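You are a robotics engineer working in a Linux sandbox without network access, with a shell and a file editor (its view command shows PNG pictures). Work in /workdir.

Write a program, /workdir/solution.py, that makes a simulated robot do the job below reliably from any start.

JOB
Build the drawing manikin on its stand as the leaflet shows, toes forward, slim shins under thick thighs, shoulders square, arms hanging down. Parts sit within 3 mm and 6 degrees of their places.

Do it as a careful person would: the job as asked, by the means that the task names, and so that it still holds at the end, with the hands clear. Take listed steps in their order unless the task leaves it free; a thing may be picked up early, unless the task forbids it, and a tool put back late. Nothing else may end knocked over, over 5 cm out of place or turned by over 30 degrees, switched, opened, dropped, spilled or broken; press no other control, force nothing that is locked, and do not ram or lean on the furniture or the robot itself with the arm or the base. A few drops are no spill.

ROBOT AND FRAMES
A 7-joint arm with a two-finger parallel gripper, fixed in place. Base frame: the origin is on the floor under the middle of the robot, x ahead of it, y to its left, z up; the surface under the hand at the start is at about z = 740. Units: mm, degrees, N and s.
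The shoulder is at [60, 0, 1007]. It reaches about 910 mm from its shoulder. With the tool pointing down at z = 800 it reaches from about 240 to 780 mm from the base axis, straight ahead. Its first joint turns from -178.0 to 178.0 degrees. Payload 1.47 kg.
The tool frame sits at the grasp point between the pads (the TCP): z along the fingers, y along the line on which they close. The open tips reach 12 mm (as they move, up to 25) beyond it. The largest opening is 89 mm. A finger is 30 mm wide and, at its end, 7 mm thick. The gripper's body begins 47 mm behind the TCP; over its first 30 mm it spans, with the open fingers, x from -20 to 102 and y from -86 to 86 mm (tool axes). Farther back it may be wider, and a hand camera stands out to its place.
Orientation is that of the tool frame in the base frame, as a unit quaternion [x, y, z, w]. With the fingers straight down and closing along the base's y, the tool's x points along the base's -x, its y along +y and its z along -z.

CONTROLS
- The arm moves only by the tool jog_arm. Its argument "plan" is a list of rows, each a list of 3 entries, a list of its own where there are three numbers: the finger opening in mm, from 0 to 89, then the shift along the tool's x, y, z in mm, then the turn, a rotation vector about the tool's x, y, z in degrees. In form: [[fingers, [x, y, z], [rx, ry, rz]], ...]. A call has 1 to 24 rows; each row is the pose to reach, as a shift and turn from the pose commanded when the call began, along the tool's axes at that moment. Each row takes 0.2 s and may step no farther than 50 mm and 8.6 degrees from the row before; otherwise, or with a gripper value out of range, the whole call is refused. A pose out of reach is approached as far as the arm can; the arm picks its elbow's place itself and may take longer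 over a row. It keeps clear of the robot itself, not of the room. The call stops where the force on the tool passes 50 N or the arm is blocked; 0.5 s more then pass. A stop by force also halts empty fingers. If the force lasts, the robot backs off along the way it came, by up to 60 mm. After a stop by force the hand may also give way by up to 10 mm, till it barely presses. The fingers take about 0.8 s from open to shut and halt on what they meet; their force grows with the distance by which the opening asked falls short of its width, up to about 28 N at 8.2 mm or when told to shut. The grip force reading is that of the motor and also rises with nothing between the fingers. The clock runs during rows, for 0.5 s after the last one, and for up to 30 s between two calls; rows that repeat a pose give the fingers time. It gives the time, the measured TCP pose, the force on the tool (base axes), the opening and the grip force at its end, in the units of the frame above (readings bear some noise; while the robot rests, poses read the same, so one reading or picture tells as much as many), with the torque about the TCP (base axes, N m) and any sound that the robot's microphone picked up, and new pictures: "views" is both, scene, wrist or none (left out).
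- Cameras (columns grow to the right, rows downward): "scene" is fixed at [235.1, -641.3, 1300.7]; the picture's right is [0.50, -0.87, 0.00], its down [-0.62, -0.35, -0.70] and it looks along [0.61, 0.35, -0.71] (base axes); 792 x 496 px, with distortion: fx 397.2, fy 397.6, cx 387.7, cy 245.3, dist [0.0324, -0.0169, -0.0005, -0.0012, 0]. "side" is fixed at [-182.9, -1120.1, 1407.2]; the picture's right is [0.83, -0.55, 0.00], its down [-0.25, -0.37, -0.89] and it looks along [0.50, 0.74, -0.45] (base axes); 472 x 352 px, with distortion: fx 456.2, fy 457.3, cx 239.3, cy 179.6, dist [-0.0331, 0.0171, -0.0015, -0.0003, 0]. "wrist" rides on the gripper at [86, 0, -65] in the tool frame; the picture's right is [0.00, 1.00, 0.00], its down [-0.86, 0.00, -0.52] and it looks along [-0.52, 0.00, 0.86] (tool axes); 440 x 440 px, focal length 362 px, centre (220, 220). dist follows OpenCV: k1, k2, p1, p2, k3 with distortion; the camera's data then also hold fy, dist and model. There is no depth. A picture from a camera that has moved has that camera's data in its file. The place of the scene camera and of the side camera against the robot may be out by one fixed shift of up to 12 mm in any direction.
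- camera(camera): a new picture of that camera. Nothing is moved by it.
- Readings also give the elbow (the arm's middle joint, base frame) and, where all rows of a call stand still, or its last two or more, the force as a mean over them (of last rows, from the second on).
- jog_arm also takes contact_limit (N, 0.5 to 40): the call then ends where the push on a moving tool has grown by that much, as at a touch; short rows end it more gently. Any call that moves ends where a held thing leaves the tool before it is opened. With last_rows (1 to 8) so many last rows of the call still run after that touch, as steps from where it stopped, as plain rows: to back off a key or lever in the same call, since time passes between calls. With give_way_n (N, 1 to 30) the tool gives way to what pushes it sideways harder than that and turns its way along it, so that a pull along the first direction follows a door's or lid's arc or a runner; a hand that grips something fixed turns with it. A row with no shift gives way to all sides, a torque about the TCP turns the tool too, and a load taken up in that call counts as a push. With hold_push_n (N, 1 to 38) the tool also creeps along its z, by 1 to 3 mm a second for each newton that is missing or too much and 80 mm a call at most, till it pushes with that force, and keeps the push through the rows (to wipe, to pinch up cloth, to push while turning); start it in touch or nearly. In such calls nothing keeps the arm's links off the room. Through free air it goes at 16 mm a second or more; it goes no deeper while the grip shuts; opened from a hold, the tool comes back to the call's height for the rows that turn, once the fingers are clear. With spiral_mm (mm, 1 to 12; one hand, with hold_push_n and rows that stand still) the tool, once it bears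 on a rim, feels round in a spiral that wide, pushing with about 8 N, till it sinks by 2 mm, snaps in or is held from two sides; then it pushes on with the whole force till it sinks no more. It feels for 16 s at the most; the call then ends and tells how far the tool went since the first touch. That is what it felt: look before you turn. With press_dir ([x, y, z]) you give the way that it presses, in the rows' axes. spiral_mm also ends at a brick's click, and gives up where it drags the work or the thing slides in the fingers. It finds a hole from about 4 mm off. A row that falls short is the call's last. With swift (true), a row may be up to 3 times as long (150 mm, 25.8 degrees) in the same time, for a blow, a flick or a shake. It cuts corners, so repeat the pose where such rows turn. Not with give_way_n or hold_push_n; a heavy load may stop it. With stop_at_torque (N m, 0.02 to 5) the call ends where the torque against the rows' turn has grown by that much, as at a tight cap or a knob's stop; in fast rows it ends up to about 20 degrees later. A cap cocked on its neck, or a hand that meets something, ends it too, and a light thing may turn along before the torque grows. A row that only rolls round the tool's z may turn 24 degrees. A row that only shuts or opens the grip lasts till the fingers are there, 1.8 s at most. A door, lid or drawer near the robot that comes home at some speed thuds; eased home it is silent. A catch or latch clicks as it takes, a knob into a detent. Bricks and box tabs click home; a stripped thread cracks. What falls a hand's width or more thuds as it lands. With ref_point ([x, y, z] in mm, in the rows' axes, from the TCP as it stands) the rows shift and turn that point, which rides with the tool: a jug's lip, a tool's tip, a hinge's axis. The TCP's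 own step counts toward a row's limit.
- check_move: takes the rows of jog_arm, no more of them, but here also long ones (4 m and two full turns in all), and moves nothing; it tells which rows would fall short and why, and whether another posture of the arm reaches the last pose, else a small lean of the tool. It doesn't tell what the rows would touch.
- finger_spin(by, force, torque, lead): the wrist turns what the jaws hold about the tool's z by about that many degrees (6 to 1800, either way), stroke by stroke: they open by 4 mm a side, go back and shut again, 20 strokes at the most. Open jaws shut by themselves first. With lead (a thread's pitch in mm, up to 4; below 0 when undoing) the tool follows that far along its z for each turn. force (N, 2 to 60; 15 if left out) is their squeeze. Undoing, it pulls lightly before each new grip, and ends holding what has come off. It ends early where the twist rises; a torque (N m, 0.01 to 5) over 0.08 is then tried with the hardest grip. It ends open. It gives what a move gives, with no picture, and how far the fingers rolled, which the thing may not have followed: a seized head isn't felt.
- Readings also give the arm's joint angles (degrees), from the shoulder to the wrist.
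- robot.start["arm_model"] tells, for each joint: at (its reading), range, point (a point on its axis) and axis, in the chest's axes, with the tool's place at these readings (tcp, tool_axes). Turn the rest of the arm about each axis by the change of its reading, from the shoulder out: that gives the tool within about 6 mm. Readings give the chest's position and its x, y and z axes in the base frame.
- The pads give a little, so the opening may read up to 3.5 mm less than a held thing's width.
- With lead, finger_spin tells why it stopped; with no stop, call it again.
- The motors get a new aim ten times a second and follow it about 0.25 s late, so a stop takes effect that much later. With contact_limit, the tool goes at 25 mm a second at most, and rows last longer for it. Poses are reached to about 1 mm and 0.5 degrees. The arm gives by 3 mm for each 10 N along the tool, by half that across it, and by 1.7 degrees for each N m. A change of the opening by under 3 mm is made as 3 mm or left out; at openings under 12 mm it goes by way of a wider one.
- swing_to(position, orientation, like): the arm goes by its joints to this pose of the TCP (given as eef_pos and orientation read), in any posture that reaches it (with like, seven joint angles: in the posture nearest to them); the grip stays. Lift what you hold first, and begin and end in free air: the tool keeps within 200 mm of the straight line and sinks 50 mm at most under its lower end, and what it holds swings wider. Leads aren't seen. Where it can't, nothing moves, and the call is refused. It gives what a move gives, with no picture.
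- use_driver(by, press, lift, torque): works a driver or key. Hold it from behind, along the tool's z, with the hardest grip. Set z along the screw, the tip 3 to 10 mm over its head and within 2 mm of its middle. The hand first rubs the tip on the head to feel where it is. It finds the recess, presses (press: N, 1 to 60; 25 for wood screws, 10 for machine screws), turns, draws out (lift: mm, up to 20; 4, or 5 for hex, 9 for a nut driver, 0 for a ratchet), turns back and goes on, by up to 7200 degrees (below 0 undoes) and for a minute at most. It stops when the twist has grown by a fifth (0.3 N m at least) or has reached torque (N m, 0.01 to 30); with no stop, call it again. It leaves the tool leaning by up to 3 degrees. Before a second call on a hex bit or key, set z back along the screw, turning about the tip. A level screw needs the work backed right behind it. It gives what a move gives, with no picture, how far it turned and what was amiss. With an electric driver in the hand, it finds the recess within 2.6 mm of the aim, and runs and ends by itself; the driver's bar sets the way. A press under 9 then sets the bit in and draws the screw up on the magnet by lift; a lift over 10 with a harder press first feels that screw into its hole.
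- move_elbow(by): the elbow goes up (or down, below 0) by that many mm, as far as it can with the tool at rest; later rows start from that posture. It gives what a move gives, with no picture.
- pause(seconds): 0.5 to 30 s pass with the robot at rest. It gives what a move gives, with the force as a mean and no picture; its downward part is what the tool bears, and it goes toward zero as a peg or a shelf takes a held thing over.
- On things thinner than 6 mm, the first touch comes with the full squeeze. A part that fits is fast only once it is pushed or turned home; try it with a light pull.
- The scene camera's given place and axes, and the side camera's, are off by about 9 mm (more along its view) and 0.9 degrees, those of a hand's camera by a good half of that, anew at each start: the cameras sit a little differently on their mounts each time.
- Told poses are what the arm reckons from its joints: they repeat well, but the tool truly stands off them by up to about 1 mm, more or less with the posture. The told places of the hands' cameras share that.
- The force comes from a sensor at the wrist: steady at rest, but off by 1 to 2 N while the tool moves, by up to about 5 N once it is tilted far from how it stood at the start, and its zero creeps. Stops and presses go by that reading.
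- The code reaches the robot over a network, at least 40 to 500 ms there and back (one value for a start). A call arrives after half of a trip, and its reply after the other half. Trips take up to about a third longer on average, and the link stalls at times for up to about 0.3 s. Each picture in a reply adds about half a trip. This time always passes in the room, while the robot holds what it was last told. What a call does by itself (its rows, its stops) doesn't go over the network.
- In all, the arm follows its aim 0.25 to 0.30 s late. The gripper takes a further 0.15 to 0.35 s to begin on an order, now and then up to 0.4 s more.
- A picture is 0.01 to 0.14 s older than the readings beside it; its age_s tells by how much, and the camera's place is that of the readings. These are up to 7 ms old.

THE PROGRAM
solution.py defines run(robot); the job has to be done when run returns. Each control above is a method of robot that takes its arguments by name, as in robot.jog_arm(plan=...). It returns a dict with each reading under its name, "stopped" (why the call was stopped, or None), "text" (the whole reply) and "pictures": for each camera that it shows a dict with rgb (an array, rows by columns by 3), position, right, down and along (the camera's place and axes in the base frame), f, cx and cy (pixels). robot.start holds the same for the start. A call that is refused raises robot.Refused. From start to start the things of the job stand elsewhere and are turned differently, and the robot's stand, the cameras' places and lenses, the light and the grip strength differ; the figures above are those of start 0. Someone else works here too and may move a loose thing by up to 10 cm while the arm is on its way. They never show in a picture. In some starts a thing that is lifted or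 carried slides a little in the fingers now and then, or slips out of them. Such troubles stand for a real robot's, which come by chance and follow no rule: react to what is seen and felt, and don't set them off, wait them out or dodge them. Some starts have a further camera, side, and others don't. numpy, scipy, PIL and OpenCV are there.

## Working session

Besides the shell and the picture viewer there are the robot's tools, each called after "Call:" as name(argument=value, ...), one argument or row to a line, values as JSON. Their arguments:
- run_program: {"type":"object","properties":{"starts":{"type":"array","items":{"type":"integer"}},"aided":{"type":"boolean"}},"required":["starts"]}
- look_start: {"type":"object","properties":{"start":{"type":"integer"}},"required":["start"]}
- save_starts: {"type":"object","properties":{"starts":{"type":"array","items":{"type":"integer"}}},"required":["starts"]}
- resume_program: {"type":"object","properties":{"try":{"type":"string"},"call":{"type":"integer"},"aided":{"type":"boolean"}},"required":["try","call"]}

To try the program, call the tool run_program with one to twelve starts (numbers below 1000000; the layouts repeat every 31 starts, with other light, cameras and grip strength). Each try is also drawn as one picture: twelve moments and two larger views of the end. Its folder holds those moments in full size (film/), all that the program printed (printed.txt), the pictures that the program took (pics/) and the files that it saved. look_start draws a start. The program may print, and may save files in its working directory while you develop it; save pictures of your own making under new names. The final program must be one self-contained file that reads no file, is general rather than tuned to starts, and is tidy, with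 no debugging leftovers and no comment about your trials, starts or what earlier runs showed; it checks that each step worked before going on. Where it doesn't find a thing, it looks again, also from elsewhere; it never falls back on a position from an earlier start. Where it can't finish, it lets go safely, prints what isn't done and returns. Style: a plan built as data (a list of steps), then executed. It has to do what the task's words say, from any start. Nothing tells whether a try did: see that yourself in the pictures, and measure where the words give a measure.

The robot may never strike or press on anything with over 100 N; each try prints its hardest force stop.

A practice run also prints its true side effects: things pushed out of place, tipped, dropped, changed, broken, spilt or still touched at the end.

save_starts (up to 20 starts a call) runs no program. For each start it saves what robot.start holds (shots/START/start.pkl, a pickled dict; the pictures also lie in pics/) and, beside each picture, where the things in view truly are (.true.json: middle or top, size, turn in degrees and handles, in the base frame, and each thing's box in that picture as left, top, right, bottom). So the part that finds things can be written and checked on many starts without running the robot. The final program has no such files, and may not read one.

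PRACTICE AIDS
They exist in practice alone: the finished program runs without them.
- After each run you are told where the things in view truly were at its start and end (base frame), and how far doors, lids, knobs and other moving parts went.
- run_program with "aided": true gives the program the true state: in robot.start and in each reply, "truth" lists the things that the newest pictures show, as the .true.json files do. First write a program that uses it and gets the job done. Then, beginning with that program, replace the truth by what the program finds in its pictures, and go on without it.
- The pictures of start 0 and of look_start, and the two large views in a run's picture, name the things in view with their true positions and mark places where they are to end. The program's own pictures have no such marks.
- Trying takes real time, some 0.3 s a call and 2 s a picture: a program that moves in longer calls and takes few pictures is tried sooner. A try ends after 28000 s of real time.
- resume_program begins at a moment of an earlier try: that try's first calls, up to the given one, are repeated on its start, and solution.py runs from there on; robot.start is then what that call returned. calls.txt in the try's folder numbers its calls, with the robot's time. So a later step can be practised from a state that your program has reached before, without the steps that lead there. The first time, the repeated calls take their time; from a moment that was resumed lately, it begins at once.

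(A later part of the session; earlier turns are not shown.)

```bash
cd /workdir; ls; ls dev dev/src runs; cat dev/src/1_shapes.py
```

```text
dev
pics
runs
shots
solution.py
start0
dev:
base0.py
crop.py
exp0.py
feat0.py
fit0.pkl
fit0.py
kin0.py
lib0.py
run1.py
shape0.py
sheet.py
src
truth.py
up.py

dev/src:
1_shapes.py

runs:
003_start4
005_start0
006_start0
007_start0
008_start0
009_start0
010_start0
011_start0
012_start0
013_start0
014_start0
015_start0
016_start0
017_start0
018_start0
019_start0
019_start4
"""Builds the drawing manikin on its stand.

Every part is found by fitting its outline to pictures of the wrist camera, on the
board and again in the fingers. PLAN lists the leaflet's steps; run() executes them.
Units are mm, degrees and N; a pose is a 4 x 4 matrix.
"""
from collections import namedtuple
from itertools import product

import cv2
import numpy as np
from numpy.linalg import inv, norm
from scipy.ndimage import gaussian_filter1d
from scipy.sparse.csgraph import dijkstra
from scipy.spatial import ConvexHull
from scipy.spatial.transform import Rotation

# ------------------------------------------------------------------------------- plan

# Places are given in the figure's frame: x along the stand's pins, toes towards -y,
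# z up from the board. "on" names what carries the part, "depth" is the pin's length.
Step = namedtuple("Step", "name action part place on depth", defaults=(None, None, (), 0))

PLAN = [
    Step("overview", "take_stock"),
    Step("stand", "set_stand"),
    Step("left foot", "stack", "foot", (20, 0, 20), ("stand",), 30),
    Step("right foot", "stack", "foot", (-20, 0, 20), ("stand",), 30),
    Step("left shin", "stack", "shin", (20, 0, 36), ("stand",), 14),
    Step("right shin", "stack", "shin", (-20, 0, 36), ("stand",), 14),
    Step("left thigh", "stack", "thigh", (20, 0, 106), ("left shin",), 14),
    Step("right thigh", "stack", "thigh", (-20, 0, 106), ("right shin",), 14),
    Step("hips", "stack", "hips", (0, 0, 184), ("left thigh", "right thigh"), 14),
    Step("waist ball", "stack", "waist ball", (0, 0, 218), ("hips",), 34),
    Step("chest", "stack", "chest", (0, 0, 238), ("hips",), 14),
    Step("head", "stack", "head", (0, 0, 300), ("chest",), 14),
    Step("first arm", "hang", "arm", (40.7, 0, 158.3), ("chest",), 17),
    Step("second arm", "hang", "arm", (40.7, 0, 158.3), ("chest",), 17),
    Step("last look", "inspect"),
]
TRIES = 6

TABLE_Z = 740.0
BOARD_SIZE = np.array([880.0, 320.0])
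BOARD_THICKNESS = 9.0


class Trouble(Exception):
    """A step did not work out; it may be tried again."""


# --------------------------------------------------------------------------- geometry

X, Y, Z = np.eye(3)


def unit(v):
    return v / norm(v, axis=-1, keepdims=True)


def shift(*offset):
    offset = np.asarray(offset[0] if len(offset) == 1 else offset, float)
    pose = np.tile(np.eye(4), offset.shape[:-1] + (1, 1))
    pose[..., :3, 3] = offset
    return pose


def turn(vector):
    vector = np.asarray(vector, float)
    pose = np.tile(np.eye(4), vector.shape[:-1] + (1, 1))
    pose[..., :3, :3] = Rotation.from_rotvec(vector, degrees=True).as_matrix()
    return pose


def motion(change):
    return shift(change[:3]) @ turn(change[3:])


def turn_vector(pose):
    return Rotation.from_matrix(pose[..., :3, :3]).as_rotvec(degrees=True)


def turn_between(a, b):
    """The shortest turn that takes direction a to direction b."""
    axis = np.cross(a, b)
    if norm(axis) < 1e-9:
        return turn(X * (0 if a @ b > 0 else 180))
    return turn(unit(axis) * np.degrees(np.arctan2(norm(axis), a @ b)))


def angle(a, b):
    return np.degrees(np.arccos(np.clip((unit(a) * unit(b)).sum(-1), -1, 1)))


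def heading(v):
    return np.degrees(np.arctan2(v[..., 1], v[..., 0]))


def wrap(degrees, period=360):
    return (degrees + period / 2) % period - period / 2


def origin(pose):
    return pose[..., :3, 3]


def axis(pose, index):
    return pose[..., :3, index]


def carry(pose, points):
    return points @ np.swapaxes(pose[..., :3, :3], -1, -2) + pose[..., None, :3, 3]


def about(frame, change):
    """A change given in the axes of a frame, as a change in the base frame."""
    return frame @ change @ inv(frame)


def level(pose):
    """The pose turned upright about its origin."""
    return about(shift(origin(pose)), turn_between(axis(pose, 2), Z)) @ pose


def thinned(points, spacing):
    return points[np.unique(np.round(points / spacing), axis=0, return_index=True)[1]]


# ------------------------------------------------------------------------------ parts

WOOD, WALNUT, STEEL, HOLE, PIN = range(5)
CIRCLE = np.array([(np.cos(a), np.sin(a), 0) for a in np.arange(32) * np.pi / 16])

# A grip: the point to hold, the closing directions (degrees from the part's x), the
# width there, how far the finger tips should pass the point, and a cost.
Grip = namedtuple("Grip", "point directions width bite cost aside", defaults=(0, 0))
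ALL_ROUND = tuple(range(0, 360, 15))


def lathe(profile, depth=1.0, material=WOOD, place=np.eye(4)):
    """Convex slices of a turned body; the profile lists heights and radii."""
    rings = [carry(place, CIRCLE * (r, r * depth, 0) + z * Z) for z, r in profile]
    return [(np.vstack(pair), material) for pair in zip(rings, rings[1:])]


def pin(root, tip, material=PIN, place=np.eye(4)):
    slices = lathe([(root, 2.9), (tip - 1.8, 2.9), (tip, 1.8)], place=place)
    return [(np.vstack([slices[0][0], slices[1][0][32:]]), material)]


def hole(centre, outward):
    return [(carry(shift(centre) @ turn_between(Z, outward), CIRCLE * 3.1), outward)]


class Shape:
    """A part as convex pieces in its own frame, z up from its foot."""

    def __init__(self, name, pieces, grips, turns=ALL_ROUND, holes=()):
        self.name, self.pieces, self.grips = name, pieces, grips
        self.turns, self.holes, self.round = turns, holes, turns == ALL_ROUND
        self.points = np.vstack([points for points, _ in pieces])
        body = np.vstack([points for points, material in pieces if material in (WOOD, WALNUT)])
        self.body = body[ConvexHull(body).vertices]
        self.centre = self._centre()
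        lines = [(p[:32], p[32:64]) if len(p) >= 64 else np.split(p, 2) for p, _ in pieces]
        between = [a + (b - a) * t for a, b in lines for t in np.linspace(0, 1, 11)]
        self.cloud = thinned(np.vstack([self.points] + between), 5)
        self.rests = self._rests()

    def _centre(self):
        solids = [points for points, material in self.pieces if material in (WOOD, WALNUT)]
        volumes = [ConvexHull(points).volume for points in solids]
        return np.average([(p.min(0) + p.max(0)) / 2 for p in solids], axis=0, weights=volumes)

    def _rests(self):
        """The part's directions that can point up while it rests on a flat top."""
        faces = ConvexHull(self.points).equations
        heights = -(faces[:, :3] @ self.centre + faces[:, 3])
        feet = self.centre + faces[:, :3] * heights[:, None]
        stable = (feet @ faces[:, :3].T + faces[:, 3]).max(1) < 0.01
        rests = [] if self.name == "arm" else [Z]
        for i in np.argsort(heights):
            if stable[i] and heights[i] < 1.9 * heights.min():
                twins = axis(turn(np.outer(self.turns, Z)) @ turn_between(Z, -faces[i, :3]), 2)
                if all(angle(twins, up).min() > 25 for up in rests):
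                    rests.append(-faces[i, :3])
        return rests

    def resting(self, up, yaw, x, y, floor):
        """The pose in which the part rests with its centre over x, y."""
        pose = turn(Z * yaw) @ turn_between(up, Z)
        centre = pose[:3, :3] @ self.centre
        return shift(x - centre[0], y - centre[1], floor - (self.points @ up).min()) @ pose


FOOT = np.array([(6.5, 10.7, 0), (9.1, 4.4, 0), (9.8, -22.2, 0), (5.1, -34.2, 0),
                 (6.5, 11.5, 11.8), (8.8, 7.1, 13.5), (9.7, -10, 11.7), (10.1, -23.1, 8.6),
                 (5.3, -34.5, 3.9), (5.9, 7.4, 16), (6.5, 5.8, 16), (7.2, -7.2, 16),
                 (8.5, -28.9, 6.1)])
SHOULDER = np.array([31.0, 0, 47.3])    # the hole in the chest
ARM_PIN = np.array([-27.0, 0, 127.0])   # the tip of an arm's pin
ELBOW = np.array([0, 0, 73.0])          # where the fingers fit between arm and waist

SHAPES = {shape.name: shape for shape in [
    Shape("stand",
          lathe([(0, 52), (4.5, 57), (12.6, 57), (20, 51.4)], material=WALNUT)
          + pin(20, 50, place=shift(20, 0, 0)) + pin(20, 50, place=shift(-20, 0, 0)),
          [Grip((0, 0, 38), (0, 180), 46, 13)], turns=(0, 180)),
    Shape("foot", [(np.vstack([FOOT, FOOT * (-1, 1, 1)]), WOOD)],
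          [Grip((0, 0, 6), (0, 180), 20, 3, aside=10),
           Grip((0, -10, 7), (0, 180), 21, 4, cost=25),
           Grip((0, -11.5, 3), (90, 270), 46, 4, cost=60)],
          turns=(0,), holes=hole((0, 0, 16), Z)),
    Shape("shin",
          lathe([(0, 5.2), (1, 6.1), (6, 7.8), (46.9, 10.65), (52.6, 9.5), (57.9, 7.7),
                 (63.2, 9.4), (67.4, 8.9), (70, 6.7)]) + pin(70, 84),
          [Grip((0, 0, 47), ALL_ROUND, 22, 12)]),
    Shape("thigh",
          lathe([(0, 7), (1.3, 8.25), (4.5, 9.7), (51.5, 13.9), (56.6, 12.55), (62, 9.55),
                 (69.2, 12.1), (74.4, 11.3), (78, 8.5)]) + pin(78, 92),
          [Grip((0, 0, 51.5), ALL_ROUND, 28.5, 12)]),
    Shape("hips",
          lathe([(0, 27), (2.6, 30.6), (6, 34.1), (21.2, 31.7), (34.6, 22.7)], 0.58) + pin(34, 68),
          [Grip((0, 0, 9), (90, 270), 39.5, 6), Grip((0, 0, 8), (0, 180), 68, 5, cost=40)],
          turns=(0, 180)),
    Shape("waist ball", lathe([(0, 10.5), (5.4, 15.05), (14.6, 15.05), (20, 10.5)]),
          [Grip((0, 0, 10), ALL_ROUND, 30.5, 7)], holes=hole((0, 0, 20), Z) + hole((0, 0, 0), -Z)),
    Shape("chest",
          lathe([(0, 18.5), (2.6, 21.1), (11.1, 24.8), (35.3, 30.7), (40, 31.1), (53.7, 30.7),
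                 (62, 19.2)], 0.65) + pin(62, 76),
          [Grip((0, 0, 44), (90, 270), 40, 16), Grip((0, 0, 44), (0, 180), 62, 12, cost=40)],
          turns=(0, 180), holes=hole(SHOULDER, X) + hole(SHOULDER * (-1, 1, 1), -X)),
    Shape("head",
          lathe([(0, 7.75), (9.2, 7.2), (15.5, 11.5), (29, 15.1), (35, 15.7), (44.7, 13.2),
                 (48.7, 9.15), (53, 3)]),
          [Grip((0, 0, 34), ALL_ROUND, 32, 11)]),
    Shape("arm",
          lathe([(0, 2), (6, 6.5), (15.1, 7.1), (21.9, 5.6), (24.3, 5.1), (55.4, 8.2), (61.2, 7.4),
                 (64.4, 6.5), (68, 7.8), (78.8, 6.7), (102.4, 9), (106.7, 9.2), (115.7, 7.4),
                 (122.8, 10), (126.2, 9.9), (130.4, 8.55), (136.5, 1.5)])
          + pin(9, -ARM_PIN[0], STEEL, shift(0, 0, ARM_PIN[2]) @ turn(-90 * Y)),
          [Grip(ELBOW, (-15, 15, 165, 195), 16.5, 5)], turns=(0,)),
]}


class Thing:
    """A part and its pose; home is its pose in the figure's frame once it is mounted."""

    def __init__(self, shape, pose):
        self.shape, self.pose, self.home, self.match = shape, pose, None, 0.0

    def point(self, local):
        return carry(self.pose, np.asarray(local, float))[0]

    def centre(self):
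        return self.point(self.shape.centre)

    def up(self):
        """The direction in the part's own frame that points up."""
        return self.pose[2, :3]
```

```bash
cd /workdir/dev; cat kin0.py; cat truth.py
```

```text
def skew_rot(axis,ang):
    x,y,z=axis; K=np.array([[0,-z,y],[z,0,-x],[-y,x,0]])
    a=np.asarray(ang)[...,None,None]
    return np.eye(3)+np.sin(a)*K+(1-np.cos(a))*(K@K)
class Kin:
    def __init__(s,start):
        m=start['arm_model']; C=np.array(start['chest axes']).T; o=np.array(start['chest position'])
        s.at=np.array(m['at']); s.lim=np.array(m['range'])
        s.pt=np.array(m['point'])@C.T+o; s.ax=np.array([unit(a) for a in m['axis']])@C.T
        s.tcp=C@m['tcp']+o; s.T=C@Rot.from_matrix(np.array(m['tool_axes']).T).as_matrix()
    def fk(s,q):
        q=np.atleast_2d(q); n=len(q); R=np.tile(np.eye(3),(n,1,1)); t=np.zeros((n,3)); P=[];A=[]
        for i in range(7):
            P.append(R@s.pt[i]+t); A.append(R@s.ax[i])
            R=R@skew_rot(s.ax[i],np.radians(q[:,i]-s.at[i])); t=P[-1]-R@s.pt[i]
        return R@s.tcp+t,R@s.T,np.stack(P,1),np.stack(A,1)
    def ik(s,p,R,q0,it=40):
        q=np.array(np.atleast_2d(q0),float); free=[0,1,3,4,5,6]
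        for _ in range(it):
            a,B,P,A=s.fk(q)
            e=np.hstack([(p-a)/300,Rot.from_matrix(R@B.transpose(0,2,1)).as_rotvec()])
            J=np.concatenate([np.cross(A,a[:,None]-P)/300,A],2).transpose(0,2,1)[:,:,free]
            d=np.linalg.solve(J.transpose(0,2,1)@J+1e-4*np.eye(6),J.transpose(0,2,1)@e[...,None])[...,0]
            d/=np.maximum(1,np.abs(d).max(1,keepdims=True)/0.4)
            q[:,free]+=np.degrees(d); q[:,6]=(q[:,6]+180)%360-180
            q[:,:6]=np.clip(q[:,:6],s.lim[:6,0]+3,s.lim[:6,1]-3)
        return q,(np.abs(e).max(1)<2e-3)&(np.abs(q[:,6])<170)
    def solve(s,p,R):
        az=np.degrees(np.arctan2(p[1],p[0]-60))
        q,ok=s.ik(np.array(p),R,[[az,0,0,110,0,70,a] for a in (0,120,-120)])
        return q[np.argmax(ok)] if ok.any() else None
import json,pickle,os
def things(s):
    T={}
    for c in ['scene','wrist','side']:
        p=f'/workdir/shots/{s}/pics/000_{c}.true.json'
        if not os.path.exists(p): continue
        for t in json.load(open(p))['things']:
            T[(t['name'],tuple(t['centre']))]=t
    return [dict(t,name=t['name'][8:]) for t in T.values()]
def start(s): return pickle.load(open(f'/workdir/shots/{s}/start.pkl','rb'))
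```

```bash
cd /workdir/dev; cat shape0.py; cat fit0.py
```

```text
import pickle,cv2,numpy as np,sys
from scipy.spatial.transform import Rotation as Rot
from scipy.optimize import least_squares
from scipy.ndimage import gaussian_filter1d
sys.path.insert(0,'/workdir/dev')
from lib0 import rz,rv,unit
N=32; TH=np.arange(N)*2*np.pi/N
def lathe(prof,k=1.0,off=(0,0,0)):
    prof=np.reshape(prof,(-1,2))
    return np.stack([np.outer(prof[:,1],np.cos(TH)),np.outer(prof[:,1]*k,np.sin(TH)),np.repeat(prof[:,:1],N,1)],2).reshape(-1,3)+off
def frusta(n,base=0): return [np.arange(base+i*N,base+(i+2)*N) for i in range(n-1)]
def pin(z0,z1,r=3.0): return [z0,r,z1-2,r,z1,r-1.2]
def proj(X,C): 
    Y=(X-C[0])@C[1]; return Y[:,:2]/Y[:,2:]*C[2]+220
def contour(uv,pieces,gap=2.0,skip=()):
    H=[]
    for ix in pieces:
        h=ix[cv2.convexHull(uv[ix].astype(np.float32),returnPoints=False)[:,0]]; H.append(h)
    A=[];B=[];T=[];Nn=[];K=[]
    planes=[]
    for k,h in enumerate(H):
        a,b=h,np.roll(h,-1); d=uv[b]-uv[a]; l=np.hypot(*d.T)+1e-9; n=np.c_[d[:,1],-d[:,0]]/l[:,None]
        planes.append((n,(n*uv[a]).sum(1)))
        if k in skip: continue
        cum=np.r_[0,np.cumsum(l)]; s=np.arange(0.3,cum[-1],gap); i=np.searchsorted(cum,s)-1
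        A.append(a[i]);B.append(b[i]);T.append((s-cum[i])/l[i]);Nn.append(n[i]);K.append(np.full(len(i),k))
    A,B,T,Nn,K=map(np.concatenate,(A,B,T,Nn,K))
    P=uv[A]*(1-T[:,None])+uv[B]*T[:,None]; keep=np.ones(len(P),bool)
    for k,(n,c) in enumerate(planes):
        for o in ((0.02,2.5) if k not in skip else (-2,0.02,2.5)):
            keep&=~((((P+o*Nn)@n.T-c).max(1)<(0 if k not in skip else 1.5))&(K!=k))
    return A[keep],B[keep],T[keep],Nn[keep],P[keep]
def edges(img,P,Nn,L,kind='wood'):
    t=np.arange(-L-3,L+3.01,0.5)
    S=cv2.remap(img,(P[:,:1]+Nn[:,:1]*t).astype(np.float32),(P[:,1:]+Nn[:,1:]*t).astype(np.float32),cv2.INTER_CUBIC,borderValue=(np.nan,)*3)
    lg=np.log(np.maximum(np.nan_to_num(S,nan=50),1)+4); u=lg[...,0]-lg[...,1]-0.035; v=lg[...,2]-lg[...,1]+0.05
    w=np.clip(((u*0.4-v*0.9)-0.12)/0.2,0,1)*np.clip((u+0.05)/0.15,0,1) if kind=='wood' else np.clip((u+0.15)/0.25,0,1)
    g=-gaussian_filter1d(w,1.5,axis=1,order=1)[:,6:-6]*np.exp(-0.5*(t[6:-6]/L)**2); i=g.argmax(1)+6; r=np.arange(len(P))
    W=S[r[:,None],i[:,None]+np.arange(-6,7)]
    cin=W[:,1:3].mean(1); cout=W[:,-3:-1].mean(1)
    ok=(w[r,i-5]>0.7)&(w[r,i+5]<0.3)&np.isfinite(W).all((1,2))
    # alpha from the colour component that the background does not have
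    o=cout/np.linalg.norm(cout,axis=1,keepdims=True); d=cin-(cin*o).sum(1,keepdims=True)*o*0.9
    d=cin-cout; d=d-(d*o).sum(1,keepdims=True)*o*PERP
    al=((W-cout[:,None])*d[:,None]).sum(2)/((cin-cout)*d).sum(1)[:,None]
    pos=t[i]-2.25+al[:,2:-2].sum(1)*0.5
    return pos,ok&np.isfinite(pos)
PERP=0.5
def footv(p):
    p=np.reshape(p,(-1,3)); return np.vstack([p,p*[-1,1,1]])
INIT={
'shin':[0,7,4,7.8,48,11,55,9,58,7,63,10,68,10,72,7],
'thigh':[0,9,4,10.2,52,14,59,12,62,9,69,12,75,12,80,8],
'hips':[0,31,4,34,18,33,34,24],
'waist ball':[0,10.5,6,15,14,15,20,10.5],
'chest':[0,20,5,22,30,28,46,30.5,54,30,64,19],
'head':[0,7.5,8,7.5,11,10,22,14,34,16,44,13.5,50,8,53,2],
'stand':[0,57,12,57,18,52],
'arm':[0,1.5,5,5.5,12,7.5,22,6,28,5.5,55,8.2,64,6.5,68,7.8,72,7,100,9.3,112,9,118,8,123,9.6,127,10,132,8.5,136,4.5,137,1],
'foot':[7,24,0, 10,20,0, 10.5,-10,0, 6,-24,0, 7,24,12, 10,20,12, 10.3,4,12, 10.5,-10,6, 6,-24,4, 6,21,16, 8,18,16, 8,4,16, 7,-14,10]}
KY={'hips':20/34,'chest':20/30.5}
TOP={'shin':84,'thigh':92,'hips':68,'chest':76}
def build(n,p):
    if n=='foot':
        V=footv(p); return V,[np.arange(len(V))],()
    k=p[-1] if n in KY else 1; pr=p[:-1] if n in KY else p
    V=lathe(pr,k); pc=frusta(len(pr)//2); sk=[]
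    ex=[]
    if n in TOP: ex=[lathe(pin(pr[-2],TOP[n]))]
    if n=='stand': ex=[lathe(pin(18,50),off=(x,0,0)) for x in(-20,20)]
    if n=='arm': ex=[lathe(pin(8,27))@rv([0,-90,0]).T+[0,0,127]]
    for e in ex: sk.append(len(pc)); pc.append(np.arange(len(V),len(V)+len(e))); V=np.vstack([V,e])
    return V,pc,sk
def cam(pic,m):
    R=np.array([pic['right'],pic['down'],pic['along']]).T
    return np.array(pic['position'])+R@m[:3],R@rv(m[3:6]),pic['f']*(1+m[6]/1000)
from shape0 import *
L=[l for l in pickle.load(open('/workdir/runs/006_start0/log.pkl','rb')) if 't' in l]
for l in L: l['img']=l['pic']['rgb'].astype(np.float32)
objs={}
for l in L: objs.setdefault(tuple(l['t']['centre']),l['t']); l['o']=list(objs).index(tuple(l['t']['centre']))
O=list(objs.values())
names=list(INIT); sh0={n:np.array(INIT[n]+([KY[n]] if n in KY else []),float) for n in names}
off={};k=7+6*len(O)+3*len(L)
for n in names: off[n]=slice(k,k+len(sh0[n])); k+=len(sh0[n])
x0=np.zeros(k); sig=np.ones(k); sig[:7]=[5,5,5,1,1,1,.001]
for i,o in enumerate(O): sig[7+6*i:13+6*i]=[1,1,1.5,.01,.01,.5] if o['name'][8:]!='arm' else [.5,.5,.5,.6,.6,.6]
vb=7+6*len(O); sig[vb:vb+3*len(L)]=0.4
for n in names:
    x0[off[n]]=sh0[n]; s=np.full(len(sh0[n]),2.0)
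    if n in KY: s[-1]=.02
    if n=='foot': s[[2,5,8,11]]=.01
    else: s[0]=.01
    if n in('waist ball','head'): s[-2]=.05
    if n=='foot': s[[29,32,35]]=.05
    if n=='stand': s[[1,3]]=.02
    if n=='hips': s[3]=.02
    if n=='arm': s[-2]=.05
    sig[off[n]]=s
def pose(o,d):
    n=o['name'][8:]; c=np.array(o['centre']); R=rz(o['yaw'])
    if n=='arm':
        R=np.array([rz(o['yaw'])@[1,0,0],[0,0,0],rz(o['yaw'])@[0,1,0]]).T@np.diag([1,1,1]); R[:,2]=unit(R[:,2]+[0,0,.035]); R[:,1]=np.cross(R[:,2],R[:,0])
        c=c-R@[-8.5,0,68.5]
    else: c=np.r_[c[:2],748]
    return c+d[:3],rv(d[3:])@R
def uvof(x,j):
    l=L[j]; o=O[l['o']]; n=o['name'][8:]; V,pc,sk=build(n,x[off[n]]); c,R=pose(o,x[7+6*l['o']:13+6*l['o']])
    return proj(V@R.T+c+x[vb+3*j:vb+3*j+3],cam(l['pic'],x[:7])),pc,sk
x=x0.copy()
for it,Lw in enumerate([14,14,10,10,7,5,4,3,3,2,2,2,2,2,2,2,2,2,2,2]):
    w0=np.ones(k); 
    if it<3: w0[vb:]=100
    H=np.diag((w0/sig)**2); g=H@(x-x0); allr=[]
    for j,l in enumerate(L):
        n=O[l['o']]['name'][8:]; uv,pc,sk=uvof(x,j); A,B,T,Nn,P=contour(uv,pc,skip=sk)
        pos,ok=edges(l['img'],P,Nn,Lw,'stand' if n=='stand' else 'wood'); A,B,T,Nn,P,pos=[a[ok] for a in (A,B,T,Nn,P,pos)]
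        l['m']=(P,Nn,pos)
        ix=np.r_[0:7,7+6*l['o']:13+6*l['o'],vb+3*j:vb+3*j+3,off[n]]; J=[]
        for i in ix:
            y=x.copy(); y[i]+=1e-3; u2=uvof(y,j)[0]; J.append((((u2[A]*(1-T[:,None])+u2[B]*T[:,None])-P)*Nn).sum(1)/1e-3)
        J=np.array(J).T; w=1/(1+(pos/(Lw*.25))**2)/0.5**2
        H[np.ix_(ix,ix)]+=J.T@(J*w[:,None]); g[ix]-=J.T@(w*pos); allr.append(pos)
    x-=np.linalg.solve(H,g); r=np.concatenate(allr); print(it,len(r),np.round(np.median(np.abs(r)),3),np.round(x[:7],2))
np.set_printoptions(linewidth=200,suppress=True,precision=2)
for n in names: print(n,np.round(x[off[n]],2).tolist())
print(x[7:vb].reshape(-1,6)); print(x[vb:vb+3*len(L)].reshape(-1,3).std(0))
pickle.dump(dict(mount=x[:7],shape={n:x[off[n]] for n in names},views=[(l['pic'],O[l['o']]['name'][8:],pose(O[l['o']],x[7+6*l['o']:13+6*l['o']]),x[vb+3*j:vb+3*j+3]) for j,l in enumerate(L)]),open('/workdir/dev/fit0.pkl','wb'))
ims=[]
for j,l in enumerate(L):
    if j%4: continue
    S=4; im=cv2.resize(l['pic']['rgb'][...,::-1],None,fx=S,fy=S,interpolation=cv2.INTER_CUBIC); P,Nn,pos=l['m']
    for p in P: cv2.circle(im,tuple(np.int32((p+.5)*S)),1,(255,0,255),-1)
    h=int(np.abs(P-220).max()+8)*S; h=min(h,220*S); ims.append(cv2.resize(im[220*S-h:220*S+h,220*S-h:220*S+h][::-1,::-1],(360,360),interpolation=cv2.INTER_AREA))
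while len(ims)%5: ims.append(ims[0]*0)
cv2.imwrite('/tmp/a.png',np.vstack([np.hstack(ims[i:i+5]) for i in range(0,len(ims),5)]))
```

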